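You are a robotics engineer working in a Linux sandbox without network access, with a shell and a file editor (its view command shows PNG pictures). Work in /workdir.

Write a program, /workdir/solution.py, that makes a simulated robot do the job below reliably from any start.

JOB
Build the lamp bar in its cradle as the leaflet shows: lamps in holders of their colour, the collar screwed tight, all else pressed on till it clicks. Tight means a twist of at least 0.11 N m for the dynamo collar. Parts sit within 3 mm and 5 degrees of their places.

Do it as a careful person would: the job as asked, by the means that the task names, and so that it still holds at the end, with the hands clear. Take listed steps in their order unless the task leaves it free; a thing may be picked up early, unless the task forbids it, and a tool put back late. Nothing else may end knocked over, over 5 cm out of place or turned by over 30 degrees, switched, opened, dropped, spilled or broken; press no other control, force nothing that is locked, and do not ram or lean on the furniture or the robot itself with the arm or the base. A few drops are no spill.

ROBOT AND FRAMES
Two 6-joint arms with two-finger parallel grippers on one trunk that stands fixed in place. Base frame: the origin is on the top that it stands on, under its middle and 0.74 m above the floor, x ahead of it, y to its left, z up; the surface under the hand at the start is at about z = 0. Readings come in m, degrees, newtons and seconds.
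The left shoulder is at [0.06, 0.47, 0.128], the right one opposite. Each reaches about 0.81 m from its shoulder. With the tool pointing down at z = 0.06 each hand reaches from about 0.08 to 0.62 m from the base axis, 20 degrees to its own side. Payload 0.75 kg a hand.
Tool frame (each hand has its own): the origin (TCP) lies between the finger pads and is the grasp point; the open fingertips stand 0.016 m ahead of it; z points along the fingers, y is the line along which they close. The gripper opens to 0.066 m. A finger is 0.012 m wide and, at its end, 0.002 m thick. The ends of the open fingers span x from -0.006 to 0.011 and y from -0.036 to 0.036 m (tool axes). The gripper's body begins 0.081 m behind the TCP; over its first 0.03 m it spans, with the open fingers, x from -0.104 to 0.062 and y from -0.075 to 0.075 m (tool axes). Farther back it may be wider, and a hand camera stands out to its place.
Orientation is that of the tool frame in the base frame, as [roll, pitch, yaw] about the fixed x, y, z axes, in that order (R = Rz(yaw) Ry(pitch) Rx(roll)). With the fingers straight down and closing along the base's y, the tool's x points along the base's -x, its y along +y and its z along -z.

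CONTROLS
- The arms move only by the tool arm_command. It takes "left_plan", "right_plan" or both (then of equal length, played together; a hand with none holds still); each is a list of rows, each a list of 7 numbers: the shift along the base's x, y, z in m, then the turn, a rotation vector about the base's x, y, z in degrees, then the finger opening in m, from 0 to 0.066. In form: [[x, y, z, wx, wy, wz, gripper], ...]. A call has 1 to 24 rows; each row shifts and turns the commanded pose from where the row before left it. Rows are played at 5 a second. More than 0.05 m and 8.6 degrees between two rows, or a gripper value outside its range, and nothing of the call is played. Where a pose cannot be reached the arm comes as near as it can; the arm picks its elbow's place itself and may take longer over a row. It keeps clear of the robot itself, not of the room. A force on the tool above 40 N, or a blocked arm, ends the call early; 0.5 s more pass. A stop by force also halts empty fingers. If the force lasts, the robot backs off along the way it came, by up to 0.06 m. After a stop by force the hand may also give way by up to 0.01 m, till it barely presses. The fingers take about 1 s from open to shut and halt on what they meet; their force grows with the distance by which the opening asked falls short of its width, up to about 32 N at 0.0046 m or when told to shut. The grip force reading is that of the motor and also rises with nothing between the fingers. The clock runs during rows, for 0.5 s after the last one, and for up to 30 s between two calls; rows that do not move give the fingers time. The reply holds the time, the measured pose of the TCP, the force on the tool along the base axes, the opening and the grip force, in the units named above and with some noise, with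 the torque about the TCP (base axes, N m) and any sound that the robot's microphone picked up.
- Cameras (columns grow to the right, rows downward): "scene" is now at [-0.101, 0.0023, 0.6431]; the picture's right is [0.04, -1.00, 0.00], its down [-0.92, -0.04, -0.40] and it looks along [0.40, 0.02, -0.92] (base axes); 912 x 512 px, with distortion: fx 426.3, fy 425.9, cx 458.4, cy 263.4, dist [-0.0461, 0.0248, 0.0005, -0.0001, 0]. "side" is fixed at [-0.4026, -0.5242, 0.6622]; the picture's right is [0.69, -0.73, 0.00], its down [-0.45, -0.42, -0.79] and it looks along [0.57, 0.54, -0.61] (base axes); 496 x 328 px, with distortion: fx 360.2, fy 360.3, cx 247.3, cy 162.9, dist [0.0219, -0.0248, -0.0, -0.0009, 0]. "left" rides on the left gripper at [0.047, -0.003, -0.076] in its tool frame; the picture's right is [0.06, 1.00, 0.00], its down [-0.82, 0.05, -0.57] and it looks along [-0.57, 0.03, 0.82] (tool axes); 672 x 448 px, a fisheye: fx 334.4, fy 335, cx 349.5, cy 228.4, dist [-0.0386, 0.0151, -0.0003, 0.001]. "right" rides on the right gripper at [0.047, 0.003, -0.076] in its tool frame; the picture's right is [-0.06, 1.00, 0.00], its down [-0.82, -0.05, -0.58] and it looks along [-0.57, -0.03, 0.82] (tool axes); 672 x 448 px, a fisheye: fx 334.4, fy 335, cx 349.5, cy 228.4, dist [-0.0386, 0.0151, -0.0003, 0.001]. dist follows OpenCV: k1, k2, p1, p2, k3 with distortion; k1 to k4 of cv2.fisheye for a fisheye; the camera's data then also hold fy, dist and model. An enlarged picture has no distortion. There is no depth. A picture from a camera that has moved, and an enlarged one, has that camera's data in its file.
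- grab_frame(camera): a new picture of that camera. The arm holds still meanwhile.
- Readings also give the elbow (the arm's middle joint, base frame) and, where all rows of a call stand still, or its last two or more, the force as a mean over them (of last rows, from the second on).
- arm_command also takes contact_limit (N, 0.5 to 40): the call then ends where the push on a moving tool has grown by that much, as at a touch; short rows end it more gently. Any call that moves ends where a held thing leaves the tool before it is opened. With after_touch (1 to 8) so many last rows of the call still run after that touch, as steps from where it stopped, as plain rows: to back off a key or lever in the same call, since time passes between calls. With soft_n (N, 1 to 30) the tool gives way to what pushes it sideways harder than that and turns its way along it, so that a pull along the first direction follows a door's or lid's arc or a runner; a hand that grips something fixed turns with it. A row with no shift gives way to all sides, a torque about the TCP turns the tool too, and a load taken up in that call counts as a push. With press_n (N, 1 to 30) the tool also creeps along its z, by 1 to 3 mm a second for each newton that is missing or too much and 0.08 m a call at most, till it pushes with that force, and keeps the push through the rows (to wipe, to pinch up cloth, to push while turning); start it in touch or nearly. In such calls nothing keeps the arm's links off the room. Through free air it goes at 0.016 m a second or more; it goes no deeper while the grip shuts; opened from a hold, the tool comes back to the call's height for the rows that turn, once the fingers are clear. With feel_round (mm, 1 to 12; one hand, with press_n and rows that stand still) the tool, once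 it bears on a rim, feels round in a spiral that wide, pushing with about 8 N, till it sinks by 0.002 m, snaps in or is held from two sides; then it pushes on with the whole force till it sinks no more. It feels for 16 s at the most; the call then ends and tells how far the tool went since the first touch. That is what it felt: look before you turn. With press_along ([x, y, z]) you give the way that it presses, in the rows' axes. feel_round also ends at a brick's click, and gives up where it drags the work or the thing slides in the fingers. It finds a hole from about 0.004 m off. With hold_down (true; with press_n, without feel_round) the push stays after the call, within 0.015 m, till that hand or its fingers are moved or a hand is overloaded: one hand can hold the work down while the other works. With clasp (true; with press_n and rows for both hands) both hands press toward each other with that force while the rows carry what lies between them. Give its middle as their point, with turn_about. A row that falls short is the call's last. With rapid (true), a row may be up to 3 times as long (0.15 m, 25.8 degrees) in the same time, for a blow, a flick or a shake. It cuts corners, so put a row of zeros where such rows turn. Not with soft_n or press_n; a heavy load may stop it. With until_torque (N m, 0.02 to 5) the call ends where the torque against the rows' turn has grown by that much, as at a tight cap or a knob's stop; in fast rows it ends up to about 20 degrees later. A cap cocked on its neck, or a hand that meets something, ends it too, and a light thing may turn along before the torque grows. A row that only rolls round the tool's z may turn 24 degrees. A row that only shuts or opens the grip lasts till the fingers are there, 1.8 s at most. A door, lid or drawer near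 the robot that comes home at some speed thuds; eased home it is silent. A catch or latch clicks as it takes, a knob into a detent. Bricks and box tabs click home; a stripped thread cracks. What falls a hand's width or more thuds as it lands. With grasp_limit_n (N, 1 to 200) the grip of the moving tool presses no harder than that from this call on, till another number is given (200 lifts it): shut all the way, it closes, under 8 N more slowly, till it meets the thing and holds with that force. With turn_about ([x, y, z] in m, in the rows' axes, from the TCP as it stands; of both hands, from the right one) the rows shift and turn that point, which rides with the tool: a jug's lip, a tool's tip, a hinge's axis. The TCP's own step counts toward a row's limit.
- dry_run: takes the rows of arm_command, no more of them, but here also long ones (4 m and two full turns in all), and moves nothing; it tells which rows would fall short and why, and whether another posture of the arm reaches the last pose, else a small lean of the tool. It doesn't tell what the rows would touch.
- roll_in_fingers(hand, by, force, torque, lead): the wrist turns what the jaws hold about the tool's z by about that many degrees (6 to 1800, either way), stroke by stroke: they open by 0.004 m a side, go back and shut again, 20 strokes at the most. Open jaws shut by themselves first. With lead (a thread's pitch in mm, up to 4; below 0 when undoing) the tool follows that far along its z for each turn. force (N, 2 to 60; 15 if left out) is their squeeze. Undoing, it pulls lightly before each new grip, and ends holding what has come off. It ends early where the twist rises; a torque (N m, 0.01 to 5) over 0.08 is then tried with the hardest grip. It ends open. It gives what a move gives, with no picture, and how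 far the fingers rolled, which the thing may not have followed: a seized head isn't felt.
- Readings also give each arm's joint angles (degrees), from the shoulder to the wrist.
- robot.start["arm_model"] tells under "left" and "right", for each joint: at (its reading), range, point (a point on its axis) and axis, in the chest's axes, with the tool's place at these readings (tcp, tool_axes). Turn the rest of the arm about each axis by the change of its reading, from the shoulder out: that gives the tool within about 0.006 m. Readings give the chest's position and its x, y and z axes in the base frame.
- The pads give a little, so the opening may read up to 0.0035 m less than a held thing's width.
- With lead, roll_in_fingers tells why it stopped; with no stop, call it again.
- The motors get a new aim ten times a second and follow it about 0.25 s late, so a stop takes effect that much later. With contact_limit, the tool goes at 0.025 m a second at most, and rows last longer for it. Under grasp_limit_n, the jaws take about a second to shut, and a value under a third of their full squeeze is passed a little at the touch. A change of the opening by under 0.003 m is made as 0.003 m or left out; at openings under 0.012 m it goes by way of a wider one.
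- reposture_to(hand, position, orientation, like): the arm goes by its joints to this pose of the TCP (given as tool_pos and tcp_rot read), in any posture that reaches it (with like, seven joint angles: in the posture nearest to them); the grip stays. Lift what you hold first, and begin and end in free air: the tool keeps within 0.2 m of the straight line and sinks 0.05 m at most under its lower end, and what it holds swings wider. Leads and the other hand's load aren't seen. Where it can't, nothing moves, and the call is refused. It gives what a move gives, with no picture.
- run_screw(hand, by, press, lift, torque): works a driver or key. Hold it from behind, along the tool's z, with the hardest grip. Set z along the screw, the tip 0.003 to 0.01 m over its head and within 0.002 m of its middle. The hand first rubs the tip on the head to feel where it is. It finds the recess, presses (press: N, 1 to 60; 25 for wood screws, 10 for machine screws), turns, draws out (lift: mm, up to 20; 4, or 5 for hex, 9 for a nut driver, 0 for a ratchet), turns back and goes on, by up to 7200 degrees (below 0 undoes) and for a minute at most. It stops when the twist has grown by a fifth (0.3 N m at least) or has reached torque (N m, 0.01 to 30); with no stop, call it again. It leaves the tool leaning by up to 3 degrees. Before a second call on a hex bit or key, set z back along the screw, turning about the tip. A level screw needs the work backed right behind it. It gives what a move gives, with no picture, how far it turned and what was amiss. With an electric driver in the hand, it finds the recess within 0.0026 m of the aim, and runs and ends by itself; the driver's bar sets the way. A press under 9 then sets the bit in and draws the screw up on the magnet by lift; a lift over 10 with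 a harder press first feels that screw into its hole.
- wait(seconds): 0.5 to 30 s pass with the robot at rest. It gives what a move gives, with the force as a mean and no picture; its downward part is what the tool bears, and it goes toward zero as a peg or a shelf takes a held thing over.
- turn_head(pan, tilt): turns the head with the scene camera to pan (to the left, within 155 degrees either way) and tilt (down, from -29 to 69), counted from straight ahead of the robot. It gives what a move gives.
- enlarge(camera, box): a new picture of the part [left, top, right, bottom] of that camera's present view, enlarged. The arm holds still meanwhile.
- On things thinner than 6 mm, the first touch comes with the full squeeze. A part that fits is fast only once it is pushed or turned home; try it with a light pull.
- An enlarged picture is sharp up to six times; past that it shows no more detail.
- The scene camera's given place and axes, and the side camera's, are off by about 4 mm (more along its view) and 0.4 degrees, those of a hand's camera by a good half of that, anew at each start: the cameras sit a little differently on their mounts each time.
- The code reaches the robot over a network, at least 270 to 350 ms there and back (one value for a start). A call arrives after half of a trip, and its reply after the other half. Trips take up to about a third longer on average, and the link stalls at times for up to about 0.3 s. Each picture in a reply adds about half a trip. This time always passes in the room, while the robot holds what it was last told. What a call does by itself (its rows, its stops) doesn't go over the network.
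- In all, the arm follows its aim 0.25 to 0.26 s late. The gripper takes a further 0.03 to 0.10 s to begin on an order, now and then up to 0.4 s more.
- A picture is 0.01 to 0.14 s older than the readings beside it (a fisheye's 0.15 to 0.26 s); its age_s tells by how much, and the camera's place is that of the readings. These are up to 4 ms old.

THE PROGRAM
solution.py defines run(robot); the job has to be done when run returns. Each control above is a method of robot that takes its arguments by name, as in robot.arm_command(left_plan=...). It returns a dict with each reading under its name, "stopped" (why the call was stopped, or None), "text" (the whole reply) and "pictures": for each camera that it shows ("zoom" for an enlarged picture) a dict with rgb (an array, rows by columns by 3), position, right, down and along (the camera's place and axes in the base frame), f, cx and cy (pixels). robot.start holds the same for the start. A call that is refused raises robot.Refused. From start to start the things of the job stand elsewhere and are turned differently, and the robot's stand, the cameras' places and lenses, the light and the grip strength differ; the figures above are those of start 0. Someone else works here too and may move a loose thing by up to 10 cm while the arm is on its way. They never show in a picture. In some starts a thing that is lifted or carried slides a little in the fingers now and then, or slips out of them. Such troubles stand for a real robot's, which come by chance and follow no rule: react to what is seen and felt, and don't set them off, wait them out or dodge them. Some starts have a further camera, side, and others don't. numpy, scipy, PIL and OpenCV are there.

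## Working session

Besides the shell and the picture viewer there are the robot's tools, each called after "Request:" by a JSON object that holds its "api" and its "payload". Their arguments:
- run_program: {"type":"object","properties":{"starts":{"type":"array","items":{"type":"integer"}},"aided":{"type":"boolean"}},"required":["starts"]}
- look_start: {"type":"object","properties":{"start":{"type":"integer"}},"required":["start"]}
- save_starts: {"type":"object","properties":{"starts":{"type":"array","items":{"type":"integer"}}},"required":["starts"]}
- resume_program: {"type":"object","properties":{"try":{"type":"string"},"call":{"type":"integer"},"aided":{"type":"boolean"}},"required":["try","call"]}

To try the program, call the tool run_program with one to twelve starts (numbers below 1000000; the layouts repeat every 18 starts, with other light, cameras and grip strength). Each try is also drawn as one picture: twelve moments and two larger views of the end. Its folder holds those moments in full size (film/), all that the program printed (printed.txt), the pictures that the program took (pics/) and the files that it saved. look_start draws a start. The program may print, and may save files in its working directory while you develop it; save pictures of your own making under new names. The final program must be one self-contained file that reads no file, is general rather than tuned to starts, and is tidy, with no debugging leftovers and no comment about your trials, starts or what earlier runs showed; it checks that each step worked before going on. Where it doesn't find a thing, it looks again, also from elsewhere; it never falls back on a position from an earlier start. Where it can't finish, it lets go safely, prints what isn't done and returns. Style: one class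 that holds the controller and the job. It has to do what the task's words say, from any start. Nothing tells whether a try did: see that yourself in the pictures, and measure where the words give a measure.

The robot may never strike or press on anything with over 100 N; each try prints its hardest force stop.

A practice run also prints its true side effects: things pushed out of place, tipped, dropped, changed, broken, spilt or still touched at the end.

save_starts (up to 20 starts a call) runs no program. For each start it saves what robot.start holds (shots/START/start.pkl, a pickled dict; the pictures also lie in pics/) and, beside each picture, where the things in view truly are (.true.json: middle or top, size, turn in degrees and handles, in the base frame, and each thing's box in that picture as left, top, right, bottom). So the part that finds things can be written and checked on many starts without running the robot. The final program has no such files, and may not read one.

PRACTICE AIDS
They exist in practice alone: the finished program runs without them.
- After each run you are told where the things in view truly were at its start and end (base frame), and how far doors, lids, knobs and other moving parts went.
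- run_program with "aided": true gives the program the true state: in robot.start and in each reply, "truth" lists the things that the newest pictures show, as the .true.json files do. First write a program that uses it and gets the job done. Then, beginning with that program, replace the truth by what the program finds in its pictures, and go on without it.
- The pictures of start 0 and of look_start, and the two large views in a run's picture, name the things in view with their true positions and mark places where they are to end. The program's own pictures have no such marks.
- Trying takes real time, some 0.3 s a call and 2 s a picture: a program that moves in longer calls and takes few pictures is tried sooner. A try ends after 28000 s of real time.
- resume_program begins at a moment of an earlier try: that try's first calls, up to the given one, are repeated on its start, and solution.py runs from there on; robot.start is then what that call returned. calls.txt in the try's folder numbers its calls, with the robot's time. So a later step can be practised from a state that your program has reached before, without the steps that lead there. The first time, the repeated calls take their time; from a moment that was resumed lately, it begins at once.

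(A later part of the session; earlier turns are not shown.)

```bash
cd /workdir/dev; cat p5_seeing.py
```

```text
    # ------------------------------------------------------------ looking

    def camera_error(self, camera):
        """What turns a camera's pose as it is read into its true one."""
        if camera == "scene":
            return self.scene_error
        read = self.read_pose(camera) @ self.mount[camera]
        return self.tool(camera) @ self.mount[camera] @ nudge(self.errors[camera][12:]) @ inverse(read)

    def camera_now(self, camera):
        """The camera's wide view as it stands now, without a new picture."""
        wide = self.wide[camera]
        if camera in SIDE:
            wide.read = self.read_pose(camera) @ self.mount[camera]
        wide.pose = self.camera_error(camera) @ wide.read
        return wide

    def look(self, camera, target=None, width=0.2, held=False):
        """A new picture; with a target, which may be held, an enlarged one of about that width around it."""
        if target is None:
            view = make_view(self.call("grab_frame", camera=camera)["pictures"][camera])
            self.wide[camera] = view
        else:
            wide = self.camera_now(camera)
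            size = np.array(wide.rgb.shape[1::-1])
            share = np.clip(width / norm(target - wide.pose[:3, 3]) * wide.focal[0] / size[0], 1 / 6, 0.9)
            corner = np.clip(pixels(wide, target) - share * size / 2, 0, size * (1 - share))
            box = [int(value) for value in (*corner, *(corner + share * size))]
            view = make_view(self.call("enlarge", camera=camera, box=box)["pictures"]["zoom"])
        view.camera, view.pose = camera, self.camera_error(camera) @ view.read
        distance = view.pose[2, 3] / max(-view.pose[2, 2], 0.5) if target is None else norm(target - view.pose[:3, 3])
        self.mask_robot(view, distance if held else np.inf)
        if camera not in self.table_hue:
            self.table_hue[camera] = self.learn_table_hue(view)
        view.grain = view.focal[0] / distance * MM
        view.slack = 2 * MM * (view.pose[:3, 2] if target is None else unit(target - view.pose[:3, 3]))
        view.maps = colour_maps(view, self.table_hue[camera], view.grain)
        view.soft = cv2.GaussianBlur(view.smooth, (0, 0), 0.3 * view.grain)
        if view.grain > 5:
            view.blur = view.grain / 5
            view.smooth = cv2.GaussianBlur(view.smooth, (0, 0), 0.6 * view.blur)
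        return view

    def mask_robot(self, view, within):
        """Marks what the robot hides; of the hands, only what is within a distance from the camera."""
        for hand in SIDE:
            tool, margin = self.tool(hand), 0.012 if view.camera == hand else 0.002
            for piece in hand_pieces(self.reply[hand + "_gripper_width"])[5 if view.camera == hand else 0:]:
                points = carry(tool, piece_points(piece, 5 * MM))
                cover(view.free, view, points[norm(points - view.pose[:3, 3]) < within], margin * view.focal[0])
            if view.camera != hand:
                elbow, wrist, _ = arm_links(hand, self.joints(hand) + self.errors[hand][:6])
                ball = 0.035 * np.vstack([circle(8), EZ, -EZ])
                for start, end in (SHOULDER[hand], elbow), (elbow, wrist):
                    cover(view.free, view, np.vstack([start + ball, end + ball]))
        for thing, pose in self.robot_body():
            hide(view.free, view, thing, pose)

    @staticmethod
    def robot_body():
        return [(TRUNK, np.eye(4))] + [(ARM_FOOT, frame(SHOULDER[hand] * [1, 1, 0])) for hand in SIDE]

    def learn_table_hue(self, view):
        spots = pixels(view, floor_grid(0.01)[15:-15, 20:-20])
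        tones = lookup(log_colours(cv2.blur(view.rgb, (3, 3))), spots)[lookup(view.free, spots) > 0.99]
        hue = self.table_hue.get("scene", np.median(tones[:, :2], 0))
        for reach in 0.14, 0.1, 0.08, 0.08:
            hue = np.median(np.vstack([hue, tones[norm(tones[:, :2] - hue) < reach, :2]]), 0)
        return hue

    # ------------------------------------------------------------ the workplace

    def find_bar(self, view):
        """The bar's pose, roughly, from the row of its coloured holders."""
        grid = floor_grid(2 * MM) + HOLDER_Z * MM * EZ
        spots = pixels(view, grid)
        plan = {name: cv2.blur(lookup(view.maps[name] * view.free, spots), (5, 5))
                for name in ("red", "green", "yellow", "pale")}
        options = []
        for heading in np.arange(-45, 46) * DEG:
            score = sum(np.roll(plan[colour], np.int32(np.round([y * np.sin(heading) / 2, -y * np.cos(heading) / 2])),
                                (0, 1)) for y, colour in HOLDERS + [(0, "pale")])
            score = cv2.blur(score, (3, 3))
            options.append((score.max(), heading, *grid.reshape(-1, 3)[score.argmax(), :2]))
        score, heading, x, y = max(options)
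        if score < 3:
            raise Trouble("the bar is not to be seen")
        return frame((x, y, 0), heading * EZ)

    def find_racks(self, view):
        """The racks' poses, roughly, from the dark wood beside the cradle."""
        grid = floor_grid(4 * MM) + 6 * MM * EZ
        wood = view.maps["wood"] * view.free
        cover(wood, view, carry(self.furniture["bar"], FURNITURE["bar"].hull), 2)
        patch = np.stack(np.meshgrid(*[np.arange(-40, 41) * 4 * MM] * 2, [3 * MM], indexing="ij"), -1)[:, :, 0]
        for name in "lamp rack", "plug rack":
            plan, options = lookup(wood, pixels(view, grid)), []
            for heading in np.arange(-90, 90, 3) * DEG:
                gap = FURNITURE[name].solids[0].gap(carry(turned(EZ, -heading), patch))
                score = cv2.filter2D(plan, -1, np.float32((gap < 0) - 0.5 * (gap > 0) * (gap < 0.012)))
                options.append((score.max(), heading, *grid.reshape(-1, 3)[score.argmax(), :2]))
            _, heading, x, y = max(options)
            self.furniture[name] = frame((x, y, 0), heading * EZ)
            cover(wood, view, carry(self.furniture[name], FURNITURE[name].hull), 1)

    def find_leaflet(self, view):
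        """The leaflet's pose from where its foot ends the table's hue."""
        def poses(steps):
            return self.furniture["bar"] @ frame(0.25 * EX) @ flat_steps(steps) @ LEAFLET_LEAN

        def merit(steps):
            shows = [lookup(view.maps["table"], pixels(view, carry(poses(steps), points))).mean(-1)
                     for points in (border * [1, 1 + 2 * reach, 1] - reach * 0.42 * EZ for reach in (0.01, 0.03))]
            hidden = lookup(view.maps["table"], pixels(view, carry(poses(steps), border * [1, 0.98, 1] + 0.004 * EZ)))
            return np.mean(shows, 0) - hidden.mean(-1)

        border = np.vstack([np.linspace(-0.21 * EY, 0.21 * EY, 30)]
                           + [np.linspace(0 * EZ, 0.1 * EZ, 12) + side * 0.21 * EY for side in (1, -1)])
        self.leaflet = poses(best_guess(merit, (0.02, 0.02, 4 * DEG), first=3000)[0])

    def fit_furniture(self, views, with_camera):
        """Lays the outlines of the racks, and with the camera's own error also the bar's, on the pictures."""
        names = list(FURNITURE)

        def sightings(numbers):
            error = moved(self.wide["scene"].pose, numbers[:6]) @ inverse(self.wide["scene"].pose)
            return [(view, inverse(error @ view.pose) @ self.furniture[name] @ flat_steps(steps), FURNITURE[name])
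                    for view in views for name, steps in zip(names, numbers[6:].reshape(-1, 3))]

        spread = np.array([4 * MM, 4 * MM, 7 * MM] + [0.4 * DEG] * 3 + [10 * MM, 10 * MM, 3 * DEG] * 3)
        spread[:9] *= 1 if with_camera else 1e-4
        numbers = fit_edges(sightings, spread, (12, 9, 6, 4, 3, 2))[0]
        for name, steps in zip(names, numbers[6:].reshape(-1, 3)):
            self.furniture[name] = self.furniture[name] @ flat_steps(steps)
        error = moved(self.wide["scene"].pose, numbers[:6]) @ inverse(self.wide["scene"].pose)
        self.scene_error = error @ self.scene_error
        for view in views + [self.wide["scene"]]:
            view.pose = self.scene_error @ view.read

    def map_workplace(self):
        """Finds the racks and the leaflet; at first also the bar, and calibrates the head's camera on them."""
        view, first = self.look("scene"), not self.furniture
        if first:
            self.furniture["bar"] = self.find_bar(view)
        self.find_racks(view)
        self.fit_furniture([self.look("scene", (self.furniture["bar"] @ [x, y, 0, 1])[:3], 0.36)
                            for x in (0.0, 0.13) for y in (0.16, -0.12)], with_camera=first)
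        self.find_leaflet(view)

    # ------------------------------------------------------------ calibrating the arms

    def locate_camera(self, hand):
        """Measures a hand camera's true pose on the furniture, and with it learns the arm's errors anew."""
        view, joints = self.look(hand), self.joints(hand)
        for part in self.loose:
            hide(view.free, view, PARTS[part.kind], part.pose, 2)
        doubt = np.array([6 * MM] * 3 + [2.5 * DEG] * 3) / (1 + len(self.fixes[hand])) ** 0.7
        bar = self.furniture["bar"]
        rough = best_guess(lambda steps: likeness(view, SOCKETS, view.pose @ inverse(view.pose @ nudge(steps)) @ bar),
                           doubt, first=2000)[0]

        def sightings(steps):
            return [(view, inverse(view.pose @ nudge(steps)) @ pose, FURNITURE[name])
                    for name, pose in self.furniture.items()]

        steps, information, share = fit_edges(sightings, 3 * doubt, (8, 6, 4, 3, 2, 2), rough)
        self.trace("camera", steps / ([MM] * 3 + [DEG] * 3), share)
        if share < 0.3:
            return
        scatter = np.linalg.inv(information) + np.diag([0.25 * MM] * 3 + [0.06 * DEG] * 3) ** 2
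        slack = inverse(tool_pose(hand, joints)) @ self.read_pose(hand)
        self.fixes[hand].append((joints, slack, view.pose @ nudge(steps), np.linalg.cholesky(np.linalg.inv(scatter)).T))
        self.learn_errors(hand)

    def learn_errors(self, hand):
        joints, slack, seen, weights = map(np.array, zip(*self.fixes[hand]))

        def misses(scaled):
            errors = scaled * self.ARM_SPREAD
            camera = self.true_pose(hand, joints, errors) @ slack @ self.mount[hand] @ nudge(errors[12:])
            return np.append(weights @ difference(np.eye(4), inverse(seen) @ camera)[..., None], scaled)

        fit = least_squares(misses, self.errors[hand] / self.ARM_SPREAD, loss="soft_l1", f_scale=2.5)
        self.errors[hand] = fit.x * self.ARM_SPREAD

    def calibrate_arm(self, hand):
        """Looks at the furniture from postures that differ in every joint."""
        side = -SIDE[hand]
        for x, y, z, heading, lean, roll in CALIBRATION_POSES:
            place = (self.furniture["bar"] @ [x, side * y, z, 1])[:3]
            tool = leaning(place, bearing(SHOULDER[hand] - place) + side * heading * DEG, lean * DEG, side * roll * DEG)
            joints = self.postures(hand, tool)[0]
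            if joint_room(joints) > 2 * DEG and self.clearance(hand, joints[None], 0.066, self.surroundings()) > 0.02:
                with suppress(Trouble):
                    self.travel(hand, joints)
                    self.locate_camera(hand)
        self.park(hand)
        if len(self.fixes[hand]) < 4:
            raise Trouble(f"the {hand} arm could not be calibrated")

    # ------------------------------------------------------------ finding the parts

    def fixtures(self):
        return [(FURNITURE[name], pose) for name, pose in self.furniture.items()]

    def come_to_rest(self, thing, pose, eye):
        """Slides a pose along the line of sight till the thing rests on the table or the furniture."""
        sight = unit(eye - middle_of(thing, pose))
        poses = shifted(pose, np.outer(np.arange(-0.02, 0.045, 0.5 * MM), sight))
        points = carry(poses, thing.cloud)
        clear = (self.gaps(points, self.fixtures()).min(1) > -1.2 * MM) & (points[..., 2].min(1) > -0.25 * MM)
        return poses[np.argmax(clear)] if clear.any() else pose

    def may_lean(self, thing, pose):
        """Whether a thing lies so near to an edge of the furniture that it may be propped up on it."""
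        feet = (carry(pose, thing.cloud) * [1, 1, 0])[::3, None] + 4 * MM * circle(6)
        heights = np.arange(3, 30, 3) * MM
        solid = self.gaps(feet.reshape(-1, 1, 3) + heights[:, None] * EZ, self.fixtures()) < 0
        return bool(np.ptp(solid.sum(1)) > 0)

    def rest_doubts(self, kind, pose, shift, turn):
        """The ways in which a resting part's pose may be off."""
        axis, leans = pose[:3, 2], self.may_lean(PARTS[kind], pose)
        if abs(axis[2]) > 0.7:
            turns = [turn * axis] * (kind in FITTING_TURNS) + [7 * DEG * EX, 7 * DEG * EY] * leans
        else:
            roll = 45 * DEG * (kind == "dynamo") + 18 * DEG * (kind == "blinker" and leans)
            turns = [turn * EZ, (9 if leans else 0.3) * DEG * unit(np.cross(EZ, axis)), roll * axis]
        return doubts(np.diag([shift, shift, shift * (0.8 if leans else 0.4)]), [way for way in turns if way.any()])

    def refit(self, view, kind, pose, shift, tries):
        """A resting part's pose, near a given one, as a view shows it, and its merit."""
        for _ in range(1 + self.may_lean(PARTS[kind], pose)):
            pose, merit = locate([view], PARTS[kind], pose, self.rest_doubts(kind, pose, shift, 8 * DEG), tries)
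        return pose, merit

    def match(self, view, spot, kind):
        """The resting pose in which a kind of part best explains what shows near a spot, and its merit."""
        thing, eye = PARTS[kind], view.pose[:3, 3]
        options = []
        for tilt, roll, odds in RESTS[kind]:
            rest = turned(EY, tilt * DEG) @ turned(EZ, roll * DEG) @ frame(-thing.middle)
            height = -carry(rest, thing.hull)[:, 2].min()
            place = spot + (eye - spot) * (height - spot[2]) / (eye[2] - spot[2])
            for heading in np.arange(4 if 45 < tilt < 135 else 1) * 90 * DEG:
                def poses(steps):
                    return frame(place) @ flat_steps(steps + [0, 0, heading]) @ rest

                steps, merit = best_guess(lambda steps: likeness(view, thing, poses(steps)),
                                          (5 * MM, 5 * MM, 30 * DEG), first=150, rounds=3)
                options.append((merit + odds, odds, poses(steps)))
        options.sort(key=lambda option: -option[0])
        results = []
        for merit, odds, pose in options[:4]:
            if merit > options[0][0] - 0.2:
                pose, merit = self.refit(view, kind, self.come_to_rest(thing, pose, eye), 1.5 * MM, 300)
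                results.append((merit + odds, self.come_to_rest(thing, pose, eye)))
        return max(results, key=lambda result: result[0])

    def unexplained(self, view):
        """For each colour, where it shows on the table though nothing known is there."""
        open_ = np.zeros_like(view.free)
        cover(open_, view, carry(self.furniture["bar"], np.linspace(TABLE, np.roll(TABLE, 1, 0), 20).reshape(-1, 3) * 0.96),
              value=1)
        open_ *= view.free
        cover(open_, view, carry(self.leaflet, LEAFLET.hull), 2 * view.grain)
        known = [(SOCKETS, self.furniture["bar"])] + [(PARTS[part.kind], part.pose) for part in self.loose + self.fitted]
        for thing, pose in known:
            hide(open_, view, thing, pose, 2.5 * view.grain)
        off_board = np.ones_like(open_)
        cover(off_board, view, carry(self.furniture["bar"], BOARD.rims[:, :3]), 3 * view.grain)
        shown = {**view.maps, "grey": view.maps["grey"] * np.maximum(off_board, view.maps["white"] > 0.8)}
        return {colour: np.uint8(shown[colour] * open_ > 0.5) for colour in KINDS_BY_COLOUR}

    def survey(self, camera="scene", least=1.05):
        """Brings the list of loose parts up to date: drops those that are gone and identifies new ones."""
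        view = self.look(camera)
        self.loose = [part for part in self.loose if not self.is_gone(view, part)]
        closeups, tried = [], np.ones(view.free.shape, np.uint8)
        for _ in range(32):
            masks = self.unexplained(view)
            wanted = [colour for colour, kinds in KINDS_BY_COLOUR.items() if any(map(self.still_needed, kinds))]
            depths = {colour: cv2.distanceTransform(masks[colour] * tried, cv2.DIST_L2, 3) for colour in wanted}
            colour = max(depths, key=lambda name: depths[name].max(), default=None)
            if not colour or depths[colour].max() < max(3.5 * view.grain, 1.5):
                break
            row, column = np.unravel_index(depths[colour].argmax(), tried.shape)
            labels = cv2.connectedComponents(masks[colour])[1]
            blob = np.argwhere(labels == labels[row, column])[:, ::-1]
            near = blob[norm(blob - [column, row]) < 18 * view.grain]
            options = [(0, None, None, None)]
            for kind in filter(self.still_needed, KINDS_BY_COLOUR[colour]):
                if kind != "propeller" or np.ptp(blob, axis=0).max() > 70 * view.grain:
                    spot = on_level(view, (blob if kind == "propeller" else near).mean(0), 0.012)
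                    closeup = self.closeup(camera, closeups, spot, 0.085 if kind == "propeller" else 0.04)
                    options.append((*self.match(closeup, spot, kind), kind, closeup))
            merit, pose, kind, closeup = max(options, key=lambda option: option[0])
            cv2.circle(tried, (int(column), int(row)), int(6 * view.grain), 0, -1)
            if kind:
                self.trace("found", closeup, kind, pose, pose, merit, pose[:3, 3] / MM)
            if merit > least:
                self.loose.append(Part(kind, pose, merit, likeness(view, PARTS[kind], pose)))
            else:
                tried[tuple((blob if np.ptp(blob, axis=0).max() > 170 * view.grain else near).T[::-1])] = 0
        for kind in KIT:
            ranked = sorted(self.loose_parts(kind), key=lambda part: part.failures * 0.2 - part.merit)
            self.loose = [part for part in self.loose if part not in ranked[self.still_needed(kind):]]

    def look_in_seat(self, kind, seat):
        """The pose and merit of the part that best explains what stands in a seat, at whatever height."""
        view = self.look("scene", seat[:3, 3] + 0.025 * EZ)
        ways = doubts([0.6 * MM * EX, 0.6 * MM * EY, 3 * MM * EZ], [3 * DEG * EX, 3 * DEG * EY])
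        pose, merit = max((locate([view], PARTS[kind], shifted(seat, height * MM * EZ), ways)
                           for height in np.arange(1, STAGES[kind][-1], 5)), key=lambda found: found[1])
        self.trace("inseat", view, kind, pose, seat, merit)
        return pose, merit

    def loose_parts(self, kind):
        return [part for part in self.loose if part.kind == kind]

    def still_needed(self, kind):
        return KIT[kind] - sum(part.kind == kind for part in self.fitted)

    def closeup(self, camera, closeups, spot, radius):
        """An enlarged picture that takes in a spot; one of those given, if it does."""
        for view in closeups[-3:]:
            if lookup(np.ones_like(view.free), pixels(view, spot + radius * circle(8))).min() > 0.99:
                return view
        closeups[:] = closeups[-2:] + [self.look(camera, spot, max(0.26 if camera == "scene" else 0, 3.8 * radius))]
        return closeups[-1]

    @staticmethod
    def is_gone(view, part):
        thing = PARTS[part.kind]
        in_view = lookup(view.free, pixels(view, carry(part.pose, thing.cloud))).mean() > 0.8
        return in_view and likeness(view, thing, part.pose) < part.shows - 0.2

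    def search(self, kind):
        """Looks for a kind of part: again from the head, and then with the hands from all over the table."""
        for hand in SIDE:
            self.park(hand)
        self.survey()
        for (x, y), hand in product([(0.2, 0.1), (0.3, 0.33), (0.08, 0.2), (0.4, 0.1), (0.45, 0.4), (-0.03, 0.17)], SIDE):
            if self.loose_parts(kind):
                return
            place = np.array([x, -SIDE[hand] * y, 0.2])
            with suppress(Trouble):
                tool = leaning(place, bearing(SHOULDER[hand] - place), 25 * DEG, np.pi)
                self.travel(hand, self.posture(hand, tool))
                self.survey(hand, 1.0)
            self.park(hand)
        if not self.loose_parts(kind):
            self.survey(least=0.8)
        if not self.loose_parts(kind):
            raise Trouble(f"no {kind} is to be found")
```

```bash
cd /workdir/dev; cat p6_plan.py
```

```text
    # ------------------------------------------------------------ planning

    @staticmethod
    def pinch_width(kind, grasp):
        if abs(grasp[2, 1]) > 0.7:
            return np.ptp(PARTS[kind].hull[:, 2])
        return (13.5 if kind == "blinker" and abs(grasp[0, 1]) > 0.7 else PINCH[kind][2]) * MM

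    @staticmethod
    def approaches(kind, pose, to_fit):
        """How a hand may be turned to a part, in the part's frame, as (cost, heading, lean, roll)."""
        up = pose[2, :3]
        if abs(up[2]) < 0.7:
            headings = bearing(up) + np.array([0, -15, 15] + [-30, 30] * (not to_fit)) * DEG
            leans = [40, 45, 52, 60, 75, 90, 105, 120, 135]
        else:
            headings, leans = np.arange(12) * 30 * DEG, [0, 25, 45] if up[2] > 0 else [180, 155, 135]
        sides = np.unique(np.round(headings / (90 * DEG)) % 4) * 90 * DEG if kind == "blinker" else headings
        ways = [(0, heading, lean * DEG, 0) for heading, lean in product(sides, leans)
                if not to_fit or lean <= (0 if kind == "collar" else 60)]
        if abs(up[2]) < 0.7 and not to_fit and kind != "dynamo":
            ways += [(1.5, heading, 90 * DEG, 90 * DEG) for heading in headings]
        return ways

    def grasps(self, kind, pose, things, to_fit):
        """Ways to pinch a part where it rests, across or end to end, as (cost, the tool's pose in its frame)."""
        low, high, _ = np.array(PINCH[kind]) * MM
        ends, axis = PARTS[kind].hull[:, 2], np.outer(np.arange(low + MM / 2, high, MM), EZ)
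        found = []
        for own, heading, lean, endwise in self.approaches(kind, pose, to_fit):
            heights = [(ends.min() + ends.max()) / 2] if endwise else np.arange(low + MM, high + 6 * MM, MM)
            heights, depths = np.meshgrid(heights, np.arange(0, 0.021, MM))
            grasps = (frame(np.outer(heights, EZ)) @ leaning((0, 0, 0), heading, lean, endwise)
                      @ frame(np.outer(depths - FINGERTIP, EZ)))
            width = self.pinch_width(kind, grasps[0])
            for roll in 0, np.pi:
                tools = grasps @ turned(EZ, roll) @ frame(-PAD_MIDDLE * EX)
                x, _, z = np.moveaxis(carry(inverse(tools), axis) - PAD_MIDDLE * EX, -1, 0)
                pad = ramp(np.minimum(FINGERTIP - z, 5 * MM + 0.32 * (FINGERTIP - z) - abs(x)), 0, 2.5 * MM).sum(1)
                tips = carry(tools, np.array(list(product((-4, 9), (-1, 1), [1]))) * [MM, width / 2, FINGERTIP])
                room = self.gaps(carry(pose, tips), things).min(1)
                foot = tips[..., 2].min(1) - low if to_fit else np.ones(len(tips))
                cost = (4 / (pad + 0.1) + 0.3 * (1 - ramp(room, 0, 2.5 * MM)) + 20 * abs(depths.ravel() - 0.007)
                        + 0.4 * (1 - ramp(foot, 0, 4 * MM)))
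                cost[(room < MM) | (foot < 1.5 * MM) | (pad < 2)] = np.inf
                if np.isfinite(cost).any():
                    found.append((own + cost.min() + 2 * abs((pose @ tools[0])[2, 1]), tools[cost.argmin()]))
        return found

    def reach(self, hand, tools, openings, things, margin=0.3 * MM, press=False):
        """For tool poses that are come at from above: the cost (inf if not possible) and posture of each."""
        postures = self.postures(hand, tools)
        hover = self.postures(hand, above(tools, HOVER))
        room = np.minimum(joint_room(postures), joint_room(hover))
        postures = np.nan_to_num(postures)
        cost = (2 * (1 - ramp(room, 2 * DEG, 15 * DEG)) + 0.6 * (1 - ramp(abs(postures[..., 4]), 5 * DEG, 25 * DEG))
                + 0.15 * norm(postures[..., [3, 5]]) + 1.5 * (1 - ramp(postures[..., 2], 25 * DEG, 70 * DEG)))
        if press:
            cost += 60 * norm(joint_loads(hand, postures, np.zeros(3), -EZ) / STIFFNESS)
        cost[(room < 3 * DEG) | (abs(np.nan_to_num(hover) - postures).max(-1) > 40 * DEG)] = np.inf
        postures, cost = postures[np.arange(len(cost)), cost.argmin(1)], cost.min(1)
        fine = np.isfinite(cost)
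        if fine.any():
            spare = np.min([self.clearance(hand, postures[fine], opening, things) for opening in openings], 0)
            raised = self.clearance(hand, self.postures_near(hand, above(tools[fine], 4 * MM), postures[fine]),
                                    max(openings), things)
            cost[fine] += np.where(spare > margin, 2 * (1 - ramp(raised, 0, 4.5 * MM)), np.inf)
        return cost, postures

    def postures_near(self, hand, tools, like):
        options = self.postures(hand, tools)
        return options[np.arange(len(like)), np.nan_to_num(norm(options - like[:, None]), nan=99).argmin(1)]

    def picks(self, kind, pose, things, to_fit):
        """Ways to pick a part up, the best first."""
        found, by_width = [], {}
        for own, grasp in self.grasps(kind, pose, things, to_fit):
            by_width.setdefault(self.pinch_width(kind, grasp), []).append((own, grasp))
        for hand, (width, grasps) in product(SIDE, by_width.items()):
            for extra, penalty in (0.016, 0), (0.009, 0.4), (0.005, 1.2):
                if not grasps:
                    break
                tools = pose @ np.array([grasp for _, grasp in grasps])
                costs, postures = self.reach(hand, tools, (width, width + extra), things)
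                found += [SimpleNamespace(cost=cost + own + penalty + self.restlessness * self.chance.random(),
                                          hand=hand, grasp=grasp, posture=posture, opening=width + extra, rest=None)
                          for cost, posture, (own, grasp) in zip(costs, postures, grasps) if np.isfinite(cost)]
                grasps = [grasp for grasp, cost in zip(grasps, costs) if cost > 1]
        return sorted(found, key=lambda pick: pick.cost)

    def fits(self, kind, hand, grasp, seat, things, margin=1.3 * MM):
        """Ways to bring a part so held to its seat, best in the head's view: costs, its poses there, postures."""
        turns = np.array(FITTING_TURNS.get(kind, range(0, 360, 15))) * DEG
        poses, width = seat @ turned(EZ, turns), self.pinch_width(kind, grasp)
        costs, postures = self.reach(hand, poses @ grasp, (width + 0.009,), things, margin, press=True)
        spots, eye = carry(seat, PARTS[kind].spots[0][::8, :3]), self.wide["scene"].pose[:3, 3]
        rays = spots[:, None] + unit(eye - spots)[:, None] * np.geomspace(0.003, 0.25, 24)[:, None]
        for k in np.flatnonzero(np.isfinite(costs)):
            hidden = inside_hand(carry(inverse(poses[k] @ grasp), rays), width).any(1).mean()
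            costs[k] += 1.5 * ramp(hidden, 0.4, 0.85) * (kind != "collar")
        return costs, poses, postures

    def plan_direct(self, kind, pose, seat, things):
        """The best pick from which a part can go straight to its seat, or None."""
        best = None
        for pick in self.picks(kind, pose, things, to_fit=True):
            if best and pick.cost > best.cost - 0.2:
                break
            camera_on_top = pick.grasp[2, 0] > 0.1
            pick.cost += self.fits(kind, pick.hand, pick.grasp, seat, things)[0].min() + 0.3 * camera_on_top
            if np.isfinite(pick.cost) and (best is None or pick.cost < best.cost):
                best = pick
        return best

    def free_spots(self, hand, things):
        """A few places on the table, with room around them, where a hand works well."""
        grid = floor_grid(0.02).reshape(-1, 3)
        inside = carry(inverse(self.furniture["bar"]), grid)
        grid = grid[(abs(inside[:, 1]) < 0.36) & (inside[:, 0] > -0.2) & (inside[:, 0] < 0.17)]
        room = np.min([thing.gap(carry(inverse(pose), grid + 5 * MM * EZ)) for thing, pose in things], 0)
        cost = (abs(norm(grid[:, :2] - SHOULDER[hand][:2]) - 0.38) + 0.5 * norm(grid - self.furniture["bar"][:3, 3])
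                - 4 * np.minimum(room, 0.065))
        spots = []
        for spot in grid[room > 0.03][np.argsort(cost[room > 0.03])]:
            if len(spots) < 4 and all(norm(spot - other) > 0.07 for other in spots):
                spots.append(spot)
        return spots

    @staticmethod
    def rests(kind, grasp, spot, tilt, hand):
        """Poses in which a part so held may be put down at a spot; a lying one has its top toward a shoulder."""
        thing = PARTS[kind]
        rolled = turned(EY, tilt) @ turned(EZ, np.arange(0, 360, 90 if kind == "blinker" else 5) * DEG)
        heights = (rolled @ grasp)[:, 2]
        upright = rolled[np.argmin(3 * abs(heights[:, 1]) + heights[:, 2]) if tilt else 0] @ frame(-thing.middle)
        headings = bearing(SHOULDER[hand] - spot) + np.array([0, -30, 30] if tilt else range(0, 360, 45)) * DEG
        return shifted(turned(EZ, headings) @ upright, spot - carry(upright, thing.hull)[:, 2].min() * EZ)

    def put_downs(self, kind, pick, spots, tilt, things):
        """The pick, once for each pose in which it can put its part down at one of the spots."""
        rests = [(rest, (k, hand, turn)) for k, spot in enumerate(spots) for hand in SIDE
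                 if 0.25 < norm(spot - SHOULDER[hand]) < 0.6
                 for turn, rest in enumerate(self.rests(kind, pick.grasp, spot, tilt, hand))]
        if not rests:
            return []
        tools = shifted(np.array([rest for rest, _ in rests]), 2 * MM * EZ) @ pick.grasp
        costs, postures = self.reach(pick.hand, tools, (self.pinch_width(kind, pick.grasp) + 0.01,), things)
        return [SimpleNamespace(**{**vars(pick), "cost": pick.cost + cost, "rest": rest, "rest_posture": posture,
                                   "where": where if tilt else where[0]})
                for (rest, where), cost, posture in zip(rests, costs, postures)
                if np.isfinite(cost) and self.gaps(carry(rest, PARTS[kind].cloud) + 2 * MM * EZ, things).min() > 0]

    def yet_to_come(self, kind):
        """The parts, as (shape, pose), that are not fitted now but may be by the time that one of a kind is."""
        last = max(k for k, step in enumerate(STEPS) if any(other == kind for other, _, _ in step))
        return [(PARTS[other], self.seat(y, z)) for step in STEPS[:last + (KIT[kind] > 1)] for other, y, z in step]

    def plan_move(self, kind, pose, seat, things, limit=np.inf):
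        """The best pick, with a pose to put the part down in from which it is easy to fit; or None."""
        picks = self.picks(kind, pose, things, to_fit=False)
        spots = [spot for hand in SIDE for spot in self.free_spots(hand, things)]
        for tilt in [0, 90 * DEG] if kind in STANDING else [90 * DEG]:
            options = [option for hand in SIDE for pick in [pick for pick in picks if pick.hand == hand][:8]
                       for option in self.put_downs(kind, pick, spots, tilt, things)]
            options.sort(key=lambda option: option.cost)
            best, tried = None, set()
            for option in options:
                if option.where not in tried and option.cost + 1 < (best.cost if best else limit):
                    tried.add(option.where)
                    onward = self.plan_direct(kind, option.rest, seat, things)
                    option.cost += 0.5 + (onward.cost if onward else 20 + norm(option.rest[:3, 3] - seat[:3, 3]))
                    if option.cost < (best.cost if best else limit):
                        best = option
            if best:
                return best
        return None

    def choose(self, kind, seat):
        """The part to handle next for a seat, and how: straight to the seat, or to a better place first.

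        Where nothing can be taken clear of everything, the fingers may nudge what is next to it.
        """
        parts = sorted(self.loose_parts(kind), key=lambda part: part.failures + norm(part.pose[:3, 3] - seat[:3, 3]))
        for nudging in 0, 2 * MM, 4 * MM, 8 * MM:
            best, chosen = np.inf, None
            for direct, part in product([True, False], parts):
                if best < part.failures + (1.3 if direct else 2.6):
                    continue
                things = [(shrunk(thing, nudging), pose) for thing, pose in self.surroundings(without=part)]
                pick = (self.plan_direct(kind, part.pose, seat, things) if direct
                        else self.plan_move(kind, part.pose, seat, things, best - part.failures))
                if pick and pick.cost + part.failures < best:
                    best, chosen = pick.cost + part.failures, (part, pick)
            if chosen:
                return chosen
        raise Trouble(f"no way to take a {kind}")

    def seat(self, y, z):
        return self.furniture["bar"] @ frame((0, y * MM, z * MM))
```

```bash
cd /workdir/dev; cat p7_job.py
```

```text
    # ------------------------------------------------------------ handling a part

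    def held_pose(self):
        return self.tool(self.held.hand) @ self.held.in_hand

    def relax(self, hand):
        """Puts the motors' aim where the arm stands, so that it presses on nothing."""
        joints = self.joints(hand)
        self.drive(hand, [joints - joint_give(joints)[0]], pace=0.4)
        self.strain[hand] = 0

    def rise(self, hand, height=HOVER):
        self.line(hand, above(self.tool(hand), height))

    def lower(self, hand, goal, heights, point=np.zeros(3), tolerance=0.9 * MM):
        """Comes down toward a pose, pausing at heights above it till a point of the tool is over its place.

        Tells whether the way was free.
        """
        for height in heights:
            for attempt in range(5):
                stage, push = above(goal, height + 1.5 * MM * (attempt == 0)), self.reply[hand + "_force"][2]
                stopped = self.line(hand, stage, pace=0.4)
                miss = self.miss(hand, stage, point)
                self.trace("lower", height / MM, miss / MM, self.reply[hand + "_force"])
                if stopped or (miss[2] < -2 * MM and self.reply[hand + "_force"][2] > max(push, 2) + 3):
                    return False
                if norm(miss[:2]) < tolerance * (1 + 0.2 * attempt) and miss[2] > -4 * MM:
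                    break
        return True

    def sight(self, hand, part):
        """Where the hand's camera sees a part that is expected below it."""
        thing = PARTS[part.kind]
        view = self.look(hand, middle_of(thing, part.pose), 3 * thing.radius + 0.01)
        pose, merit = self.refit(view, part.kind, part.pose, 3 * MM, 1500)
        if merit < 1.5:
            other = self.match(view, middle_of(thing, pose), part.kind)[1]
            other, other_merit = self.refit(view, part.kind, other, 2 * MM, 600)
            if other_merit > merit + 0.05:
                pose, merit = other, other_merit
        self.trace("sight", view, part.kind, pose, part.pose, merit)
        if merit < 1.0:
            self.loose.remove(part)
            raise Trouble(f"the {part.kind} is not where it was")
        return pose

    def take(self, part, pick):
        """Picks a part up; or, if it lies otherwise than the pick supposes, only notes how it lies."""
        hand, kind, width = pick.hand, part.kind, self.pinch_width(part.kind, pick.grasp)
        for other in SIDE.keys() - {hand}:
            self.park(other)
        self.opening[hand] = pick.opening
        self.travel(hand, self.posture(hand, above(part.pose @ pick.grasp, HOVER), pick.posture))
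        before, part.pose = part.pose, self.sight(hand, part)
        shift = middle_of(PARTS[kind], part.pose) - middle_of(PARTS[kind], before)
        if norm(shift) > 8 * MM or norm(part.pose[:3, 2] - before[:3, 2]) > 8 * DEG:
            return False
        goal = (part.pose if kind in ("blinker", "propeller") else aligned(before, part.pose)) @ pick.grasp
        if not self.lower(hand, goal, [0.012], tolerance=min(1.5 * MM, (pick.opening - width) / 5)):
            raise Trouble(f"something is in the way of the {kind}")
        self.line(hand, goal, pace=0.25)
        self.trace("down", self.miss(hand, goal) / MM, self.reply[hand + "_force"])
        self.relax(hand)
        shut, tool = self.grip(hand, 0), self.tool(hand)
        self.trace("shut", shut / MM, self.miss(hand, goal) / MM)
        if abs(shut + 1.2 * MM - width) > 2.5 * MM:
            self.grip(hand, pick.opening)
            raise Trouble(f"the {kind} is not between the fingers as it should be")
        slip = frame((inverse(goal) @ tool)[:3, 3] * [1, 0, 1])
        self.loose.remove(part)
        self.held = SimpleNamespace(hand=hand, kind=kind, in_hand=inverse(goal @ slip) @ part.pose, width=shut)
        self.rise(hand)
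        self.check_grip()
        return True

    def check_grip(self):
        held = self.held
        if self.reply[held.hand + "_gripper_width"] < held.width / 2:
            self.held = None
            raise Trouble(f"the {held.kind} slipped out of the fingers")

    def show_pins(self):
        """Turns the held part's pins toward the head's camera and measures how they are turned about its axis."""
        held, eye = self.held, self.wide["scene"].pose[:3, 3]
        spot = self.seat(0, 200)[:3, 3] + [0.02, -0.12 * SIDE[held.hand], 0]
        poses = (frame(spot) @ turned(EZ, bearing(spot - eye)) @ turned(EY, np.arccos(unit(spot - eye)[2]))
                 @ np.array([frame(turn=35 * DEG * way) @ turned(EZ, roll * DEG)
                             for way in circle(8) for roll in range(0, 360, 30)]))
        postures = self.postures(held.hand, poses @ inverse(held.in_hand)).reshape(-1, 6)
        postures = postures[joint_room(postures) > 5 * DEG]
        postures = postures[self.clearance(held.hand, postures, 0.03, self.surroundings()) > 0.02]
        for posture in sorted(postures, key=lambda joints: norm(joints - self.joints(held.hand)))[:15:5]:
            self.travel(held.hand, posture)
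            self.check_grip()
            pose = self.held_pose()
            view = self.look("scene", pose[:3, 3], 0.06)
            roll, match = pin_roll(view, pose)
            self.trace("pins", view, held.kind, pose @ turned(EZ, roll), pose, roll / DEG, match)
            if match > 0.6:
                held.in_hand = held.in_hand @ turned(EZ, roll)
                return
        raise Trouble("the pins are not to be seen")

    def let_go(self):
        """Opens the fingers a little and lifts the hand off the part."""
        hand = self.held.hand
        self.relax(hand)
        self.grip(hand, self.held.width + 0.009)
        self.held = None
        self.rise(hand)

    def put_down(self, rest, posture):
        """Lays the held part down in a resting pose, and gives the pose in which it is left."""
        hand, tool = self.held.hand, rest @ inverse(self.held.in_hand)
        self.travel(hand, self.posture(hand, above(tool, HOVER), posture))
        self.check_grip()
        self.heard = ""
        self.lower(hand, tool, [0.006], tolerance=3 * MM)
        self.push(rest, [1])
        left = shifted(rest, (self.held_pose() - rest)[:3, 3] * [1, 1, 0])
        self.let_go()
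        return left

    # ------------------------------------------------------------ fitting a part

    def locate_seat(self, view, seat, spread):
        """How far off a view shows a seat, going by the board and all that stands on it nearby."""
        bar, view = self.furniture["bar"], SimpleNamespace(**{**vars(view), "free": view.free.copy()})
        hide(view.free, view, PARTS[self.held.kind], self.held_pose(), 3 * view.grain)
        near = [placed(solid, (inverse(bar) @ part.pose)[:3, 3]) for part in self.fitted
                for solid in PARTS[part.kind].solids if norm(part.pose[:2, 3] - seat[:2, 3]) < 0.1]
        thing = shape(BOARD, *FITTINGS, *near)

        def sightings(steps):
            return [(view, inverse(view.pose) @ moved(seat, steps) @ inverse(seat) @ bar, thing)]

        steps, _, share = fit_edges(sightings, np.multiply(spread, [MM] * 3 + [DEG] * 3), (8, 6, 4, 3, 2, 2))
        self.trace("seat", view, thing, moved(seat, steps) @ inverse(seat) @ bar, seat, steps / ([MM] * 3 + [DEG] * 3), share)
        return steps[:3] * (share > 0.2)

    def measure_hold(self, seat):
        """Measures, with the hand's camera and the head's, how the held part sits in the fingers.

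        Gives the shift from where the arm's readings put the seat to where it is seen.
        """
        held, thing = self.held, PARTS[self.held.kind]
        tool, pose, width = self.tool(held.hand), self.held_pose(), np.clip(2.5 * thing.radius, 0.07, 0.12)
        close, far = [self.look(camera, middle_of(thing, pose), width, held=True) for camera in (held.hand, "scene")]
        offset = self.locate_seat(self.look(held.hand), seat, [1.2, 1.2, 1.2, 0.5, 0.5, 0.5])
        far.pose = shifted(far.pose, offset - self.locate_seat(far, seat, [0.8, 0.6, 0.2, 0.02, 0.02, 0.2]))
        far.slack = MM * tool[:3, 1]
        found = locate_held([close, far], held.kind, pose, tool)
        held.in_hand = inverse(tool) @ found
        aside = lay_on_edges([far], thing, found, doubts([1.7 * far.slack]), (5, 4, 3, 2))[0]
        self.trace("hold", close, held.kind, found, pose, (aside - found)[:3, 3] / MM)
        self.trace("hold2", far, held.kind, aside, pose, offset)
        return offset - (aside - found)[:3, 3]

    def bring(self, seat):
        """Holds the part over its seat; gives the pose that it is to have there, by this arm's readings."""
        held = self.held
        for _ in range(3):
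            before = held.in_hand
            costs, places, postures = self.fits(held.kind, held.hand, inverse(before), seat, self.surroundings(), -MM)
            best = np.argmin(costs + 0.1 * norm(postures - self.joints(held.hand)))
            self.trace("bring", costs[best], postures[best] / DEG)
            if not np.isfinite(costs[best]):
                break
            hover = above(places[best] @ inverse(before), (STAGES[held.kind][0] + 11) * MM)
            self.travel(held.hand, self.posture(held.hand, hover, postures[best]))
            self.check_grip()
            offset = self.measure_hold(seat)
            change = difference(before, held.in_hand)
            if norm(change[:3]) < 5 * MM and norm(change[3:]) < 6 * DEG:
                return shifted(places[best], offset)
        raise Trouble(f"the {held.kind} cannot be fitted as it is held")

    def bear(self, goal, force):
        """Aims the held part at a pose and pushes it straight down with a force."""
        hand, in_hand = self.held.hand, self.held.in_hand
        strain = joint_loads(hand, self.joints(hand), in_hand[:3, 3], -force * EZ) / STIFFNESS
        self.line(hand, goal @ inverse(in_hand), pace=0.15, strain=strain)
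        self.trace("bear", force, self.held_pose()[2, 3] / MM, difference(goal, self.held_pose()) / ([MM] * 3 + [DEG] * 3),
                   self.reply[hand + "_force"], self.reply[hand + "_gripper_width"] / MM, self.heard)
        self.check_grip()

    def height_over(self, place):
        return self.held_pose()[2, 3] - place[2, 3]

    def push(self, place, forces):
        """Pushes the held part toward its place with each force till it sinks no more, or till it clicks."""
        for force in forces:
            for _ in range(12):
                height = self.height_over(place)
                if "snap" in self.heard or height < -5 * MM:
                    return
                self.bear(shifted(place, max(height - 4 * MM, -2 * MM) * EZ), force)
                if self.height_over(place) > height - 2 * MM:
                    break

    def enter(self, place):
        """Lowers the held part, pushing harder only while it sinks; tells whether it has found its way in."""
        held = self.held
        self.lower(held.hand, place @ inverse(held.in_hand), np.array(STAGES[held.kind]) * MM, held.in_hand[:3, 3])
        for force in 1, 4, 8:
            height = self.height_over(place)
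            self.push(place, [force])
            if "snap" in self.heard or self.height_over(place) < CATCH[held.kind] * MM:
                return True
            if self.height_over(place) > height - 0.3 * MM:
                break
        return False

    def press_home(self, place):
        """Pushes ever harder, and at last rocks a part with pins or a shaft; tells whether it clicked."""
        self.push(place, [7, 12, 17, 23, 29])
        if self.held.kind in FITTING_TURNS:
            closing = self.tool(self.held.hand)[:3, 1]
            for axis, sign in product([EZ, closing, np.cross(EZ, closing)], (1, -1)):
                self.push(moved(place, np.append(np.zeros(3), sign * 3 * DEG * axis)), [31])
        return "snap" in self.heard

    def fit(self, seat):
        """Sets the held part into its seat till it clicks, or the collar onto its thread, and lets go."""
        held = self.held
        if held.kind == "dynamo":
            self.show_pins()
        for along, across in SEARCH:
            place, self.heard = self.bring(seat), ""
            sight = unit((place[:3, 3] - self.camera_now(held.hand).pose[:3, 3]) * [1, 1, 0])
            trial = shifted(place, (along * sight + across * np.cross(EZ, sight)) * MM)
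            self.trace("try", along, across, sight)
            if self.enter(trial) and (held.kind == "collar" or self.press_home(trial)):
                self.trace("seated", difference(place, self.held_pose()) / ([MM] * 3 + [DEG] * 3), sight)
                return self.let_go()
            self.relax(held.hand)
            self.rise(held.hand, (STAGES[held.kind][0] + 11) * MM - self.height_over(place))
            self.check_grip()
        raise Trouble(f"the {held.kind} does not go into its seat")

    def roll_collar(self, hand, seat, by):
        """Takes the collar afresh from above and rolls it; tells whether it held the torque at once."""
        over = self.posture(hand, leaning(seat[:3, 3] + 0.075 * EZ, 0, 0, 0), self.PARKED)
        self.opening[hand] = 0.056
        self.travel(hand, np.append(over[:5], -SIDE[hand] * np.sign(by) * 150 * DEG))
        goal = leaning(seat[:3, 3] + 0.046 * EZ, bearing(self.tool(hand)[:3, 0]), 0, 0)
        self.lower(hand, goal, [0.016, 0], tolerance=1.5 * MM)
        self.relax(hand)
        reply = self.call("roll_in_fingers", hand=hand, by=by, force=15, torque=COLLAR_TORQUE,
                          lead=COLLAR_PITCH * int(np.sign(by)))
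        self.trace("rolled", reply["fingers rolled"], reply["stopped"], self.tool(hand)[:3, 3] / MM, self.heard)
        self.aim[hand] = self.joints(hand) - joint_give(self.joints(hand))[0]
        self.opening[hand], tool = FULLY_OPEN, self.tool(hand)
        self.line(hand, shifted(tool, seat[:3, 3] + 0.075 * EZ - tool[:3, 3]))
        return "twist" in str(reply["stopped"]) and reply["fingers rolled"] < 30

    def screw_tight(self, hand, seat):
        """Screws the collar down; if it gets tight short of its seat, it is backed off and tried again."""
        for _ in range(14):
            if self.roll_collar(hand, seat, 1440):
                self.park(hand)
                pose = self.look_in_seat("collar", seat)[0]
                if pose[2, 3] - seat[2, 3] < 3 * MM:
                    return
                self.roll_collar(hand, seat, -400)
        raise Trouble("the collar does not get tight")

    # ------------------------------------------------------------ the job

    def set_aside(self):
        """Puts the held part down on a free spot, as nearly at rest as its hold allows."""
        held, things = self.held, self.surroundings()
        pick = SimpleNamespace(cost=0, hand=held.hand, grasp=inverse(held.in_hand))
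        spots = self.free_spots(held.hand, things)
        for tilt in np.array([0] * (held.kind in STANDING) + [90, 65, 115, 40, 20]) * DEG:
            options = self.put_downs(held.kind, pick, spots, tilt, things)
            if options:
                best = min(options, key=lambda option: option.cost + self.restlessness * self.chance.random())
                return self.put_down(best.rest, best.rest_posture)
        rest = leaning(spots[0], bearing(SHOULDER[held.hand] - spots[0]), 0, 0) @ held.in_hand
        return self.put_down(shifted(rest, -carry(rest, PARTS[held.kind].hull)[:, 2].min() * EZ), self.PARKED)

    def recover(self):
        """Gets back to empty hands and parked arms."""
        for hand in SIDE:
            if self.tool(hand)[2, 3] < 0.13:
                with suppress(Trouble):
                    self.relax(hand)
                    self.rise(hand)
        for _ in range(4):
            with suppress(Trouble):
                if self.held:
                    self.check_grip()
                    self.set_aside()
        for hand in SIDE:
            try:
                self.park(hand)
            except Trouble:
                with suppress(Trouble):
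                    self.rise(hand, 0.12)
                self.follow(hand, [self.PARKED])

    def start_over(self, kind, seat, trouble):
        """After a trouble: empties the hands and looks at everything again, also into the seat."""
        print(f"{kind}: {trouble}")
        self.restlessness += 0.3
        self.recover()
        self.map_workplace()
        pose, merit = self.look_in_seat(kind, seat)
        self.loose = [part for part in self.loose if norm(part.pose[:2, 3] - seat[:2, 3]) > 6 * MM]
        if merit > 1.25:
            self.loose.append(Part(kind, pose, merit, shows=0))
        self.survey()

    def handle(self, part, pick, seat):
        """Carries out a plan; tells whether it ended with the part fitted."""
        self.trace("==", part.kind, part.pose[:3, 3] / MM, pick.hand, pick.cost, "lean", round(np.arccos(-pick.grasp[2, 2]) / DEG),
                   "cam", ["side", "top"][int(pick.grasp[2, 0] > 0)], round((pick.opening - self.pinch_width(part.kind, pick.grasp)) / MM),
                   "endwise" * int(abs(pick.grasp[2, 1]) > 0.7), pick.rest is not None and pick.rest[:3, 3] / MM)
        part.failures += 1
        if not self.take(part, pick):
            part.failures -= 0.7
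        elif pick.rest is not None:
            self.loose.append(Part(part.kind, self.put_down(pick.rest, pick.rest_posture)))
        else:
            self.fit(seat)
            self.fitted.append(Part(part.kind, seat))
            return True
        return False

    def install(self, kind, seat):
        """Fits a part of a kind in a seat, beginning anew when something goes wrong."""
        self.restlessness = 0
        for _ in range(16):
            if not self.loose_parts(kind):
                self.search(kind)
            try:
                part, pick = self.choose(kind, seat)
                if self.handle(part, pick, seat):
                    break
            except Trouble as trouble:
                self.start_over(kind, seat, trouble)
        else:
            raise Trouble(f"the {kind} could not be fitted")
        if kind == "collar":
            self.screw_tight(pick.hand, seat)

    def clear_the_way(self):
        """Moves parts away from the bar that would be hard to take once the earlier ones stand on it."""
        bar, seats = self.furniture["bar"], {kind: self.seat(y, z) for step in STEPS for kind, y, z in step}
        for part in sorted(self.loose, key=lambda part: norm(part.pose[:3, 3] - bar[:3, 3])):
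            if part not in self.loose or part.kind == "dynamo" or abs((inverse(bar) @ part.pose)[0, 3]) > 0.12:
                continue
            later = self.fixtures() + [(LEAFLET, self.leaflet)] + self.yet_to_come(part.kind)
            picks = self.picks(part.kind, part.pose, later, to_fit=False)
            if len(picks) < 6 or picks[0].cost > 2.2:
                try:
                    pick = self.plan_move(part.kind, part.pose, seats[part.kind], self.surroundings(without=part))
                    if pick:
                        self.handle(part, pick, None)
                except Trouble as trouble:
                    self.start_over(part.kind, seats[part.kind], trouble)

    def prepare(self):
        """Gets the arms out of the way, finds everything and calibrates the arms."""
        for hand in SIDE:
            self.follow(hand, [self.PARKED])
        for pan, tilt in (0, 63), (0, 54), (20, 63), (-20, 63):
            if not self.furniture:
                self.call("turn_head", pan=pan, tilt=tilt)
                with suppress(Trouble):
                    self.map_workplace()
        if not self.furniture:
            raise Trouble("the bar is not to be seen")
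        self.survey()
        for hand in SIDE:
            self.calibrate_arm(hand)
        self.clear_the_way()

    def build(self):
        todo = [place for step in STEPS for place in step]
        try:
            self.prepare()
            while todo:
                self.install(todo[0][0], self.seat(*todo[0][1:]))
                todo.pop(0)
        except Trouble as trouble:
            print(f"Stopping: {trouble}")
        if self.furniture:
            self.recover()
        print("Not done: " + ", ".join(kind for kind, _, _ in todo) if todo else "The lamp bar is built.")

    def trace(self, *args):
        pass


def run(robot):
    LampBarBuilder(robot).build()
```

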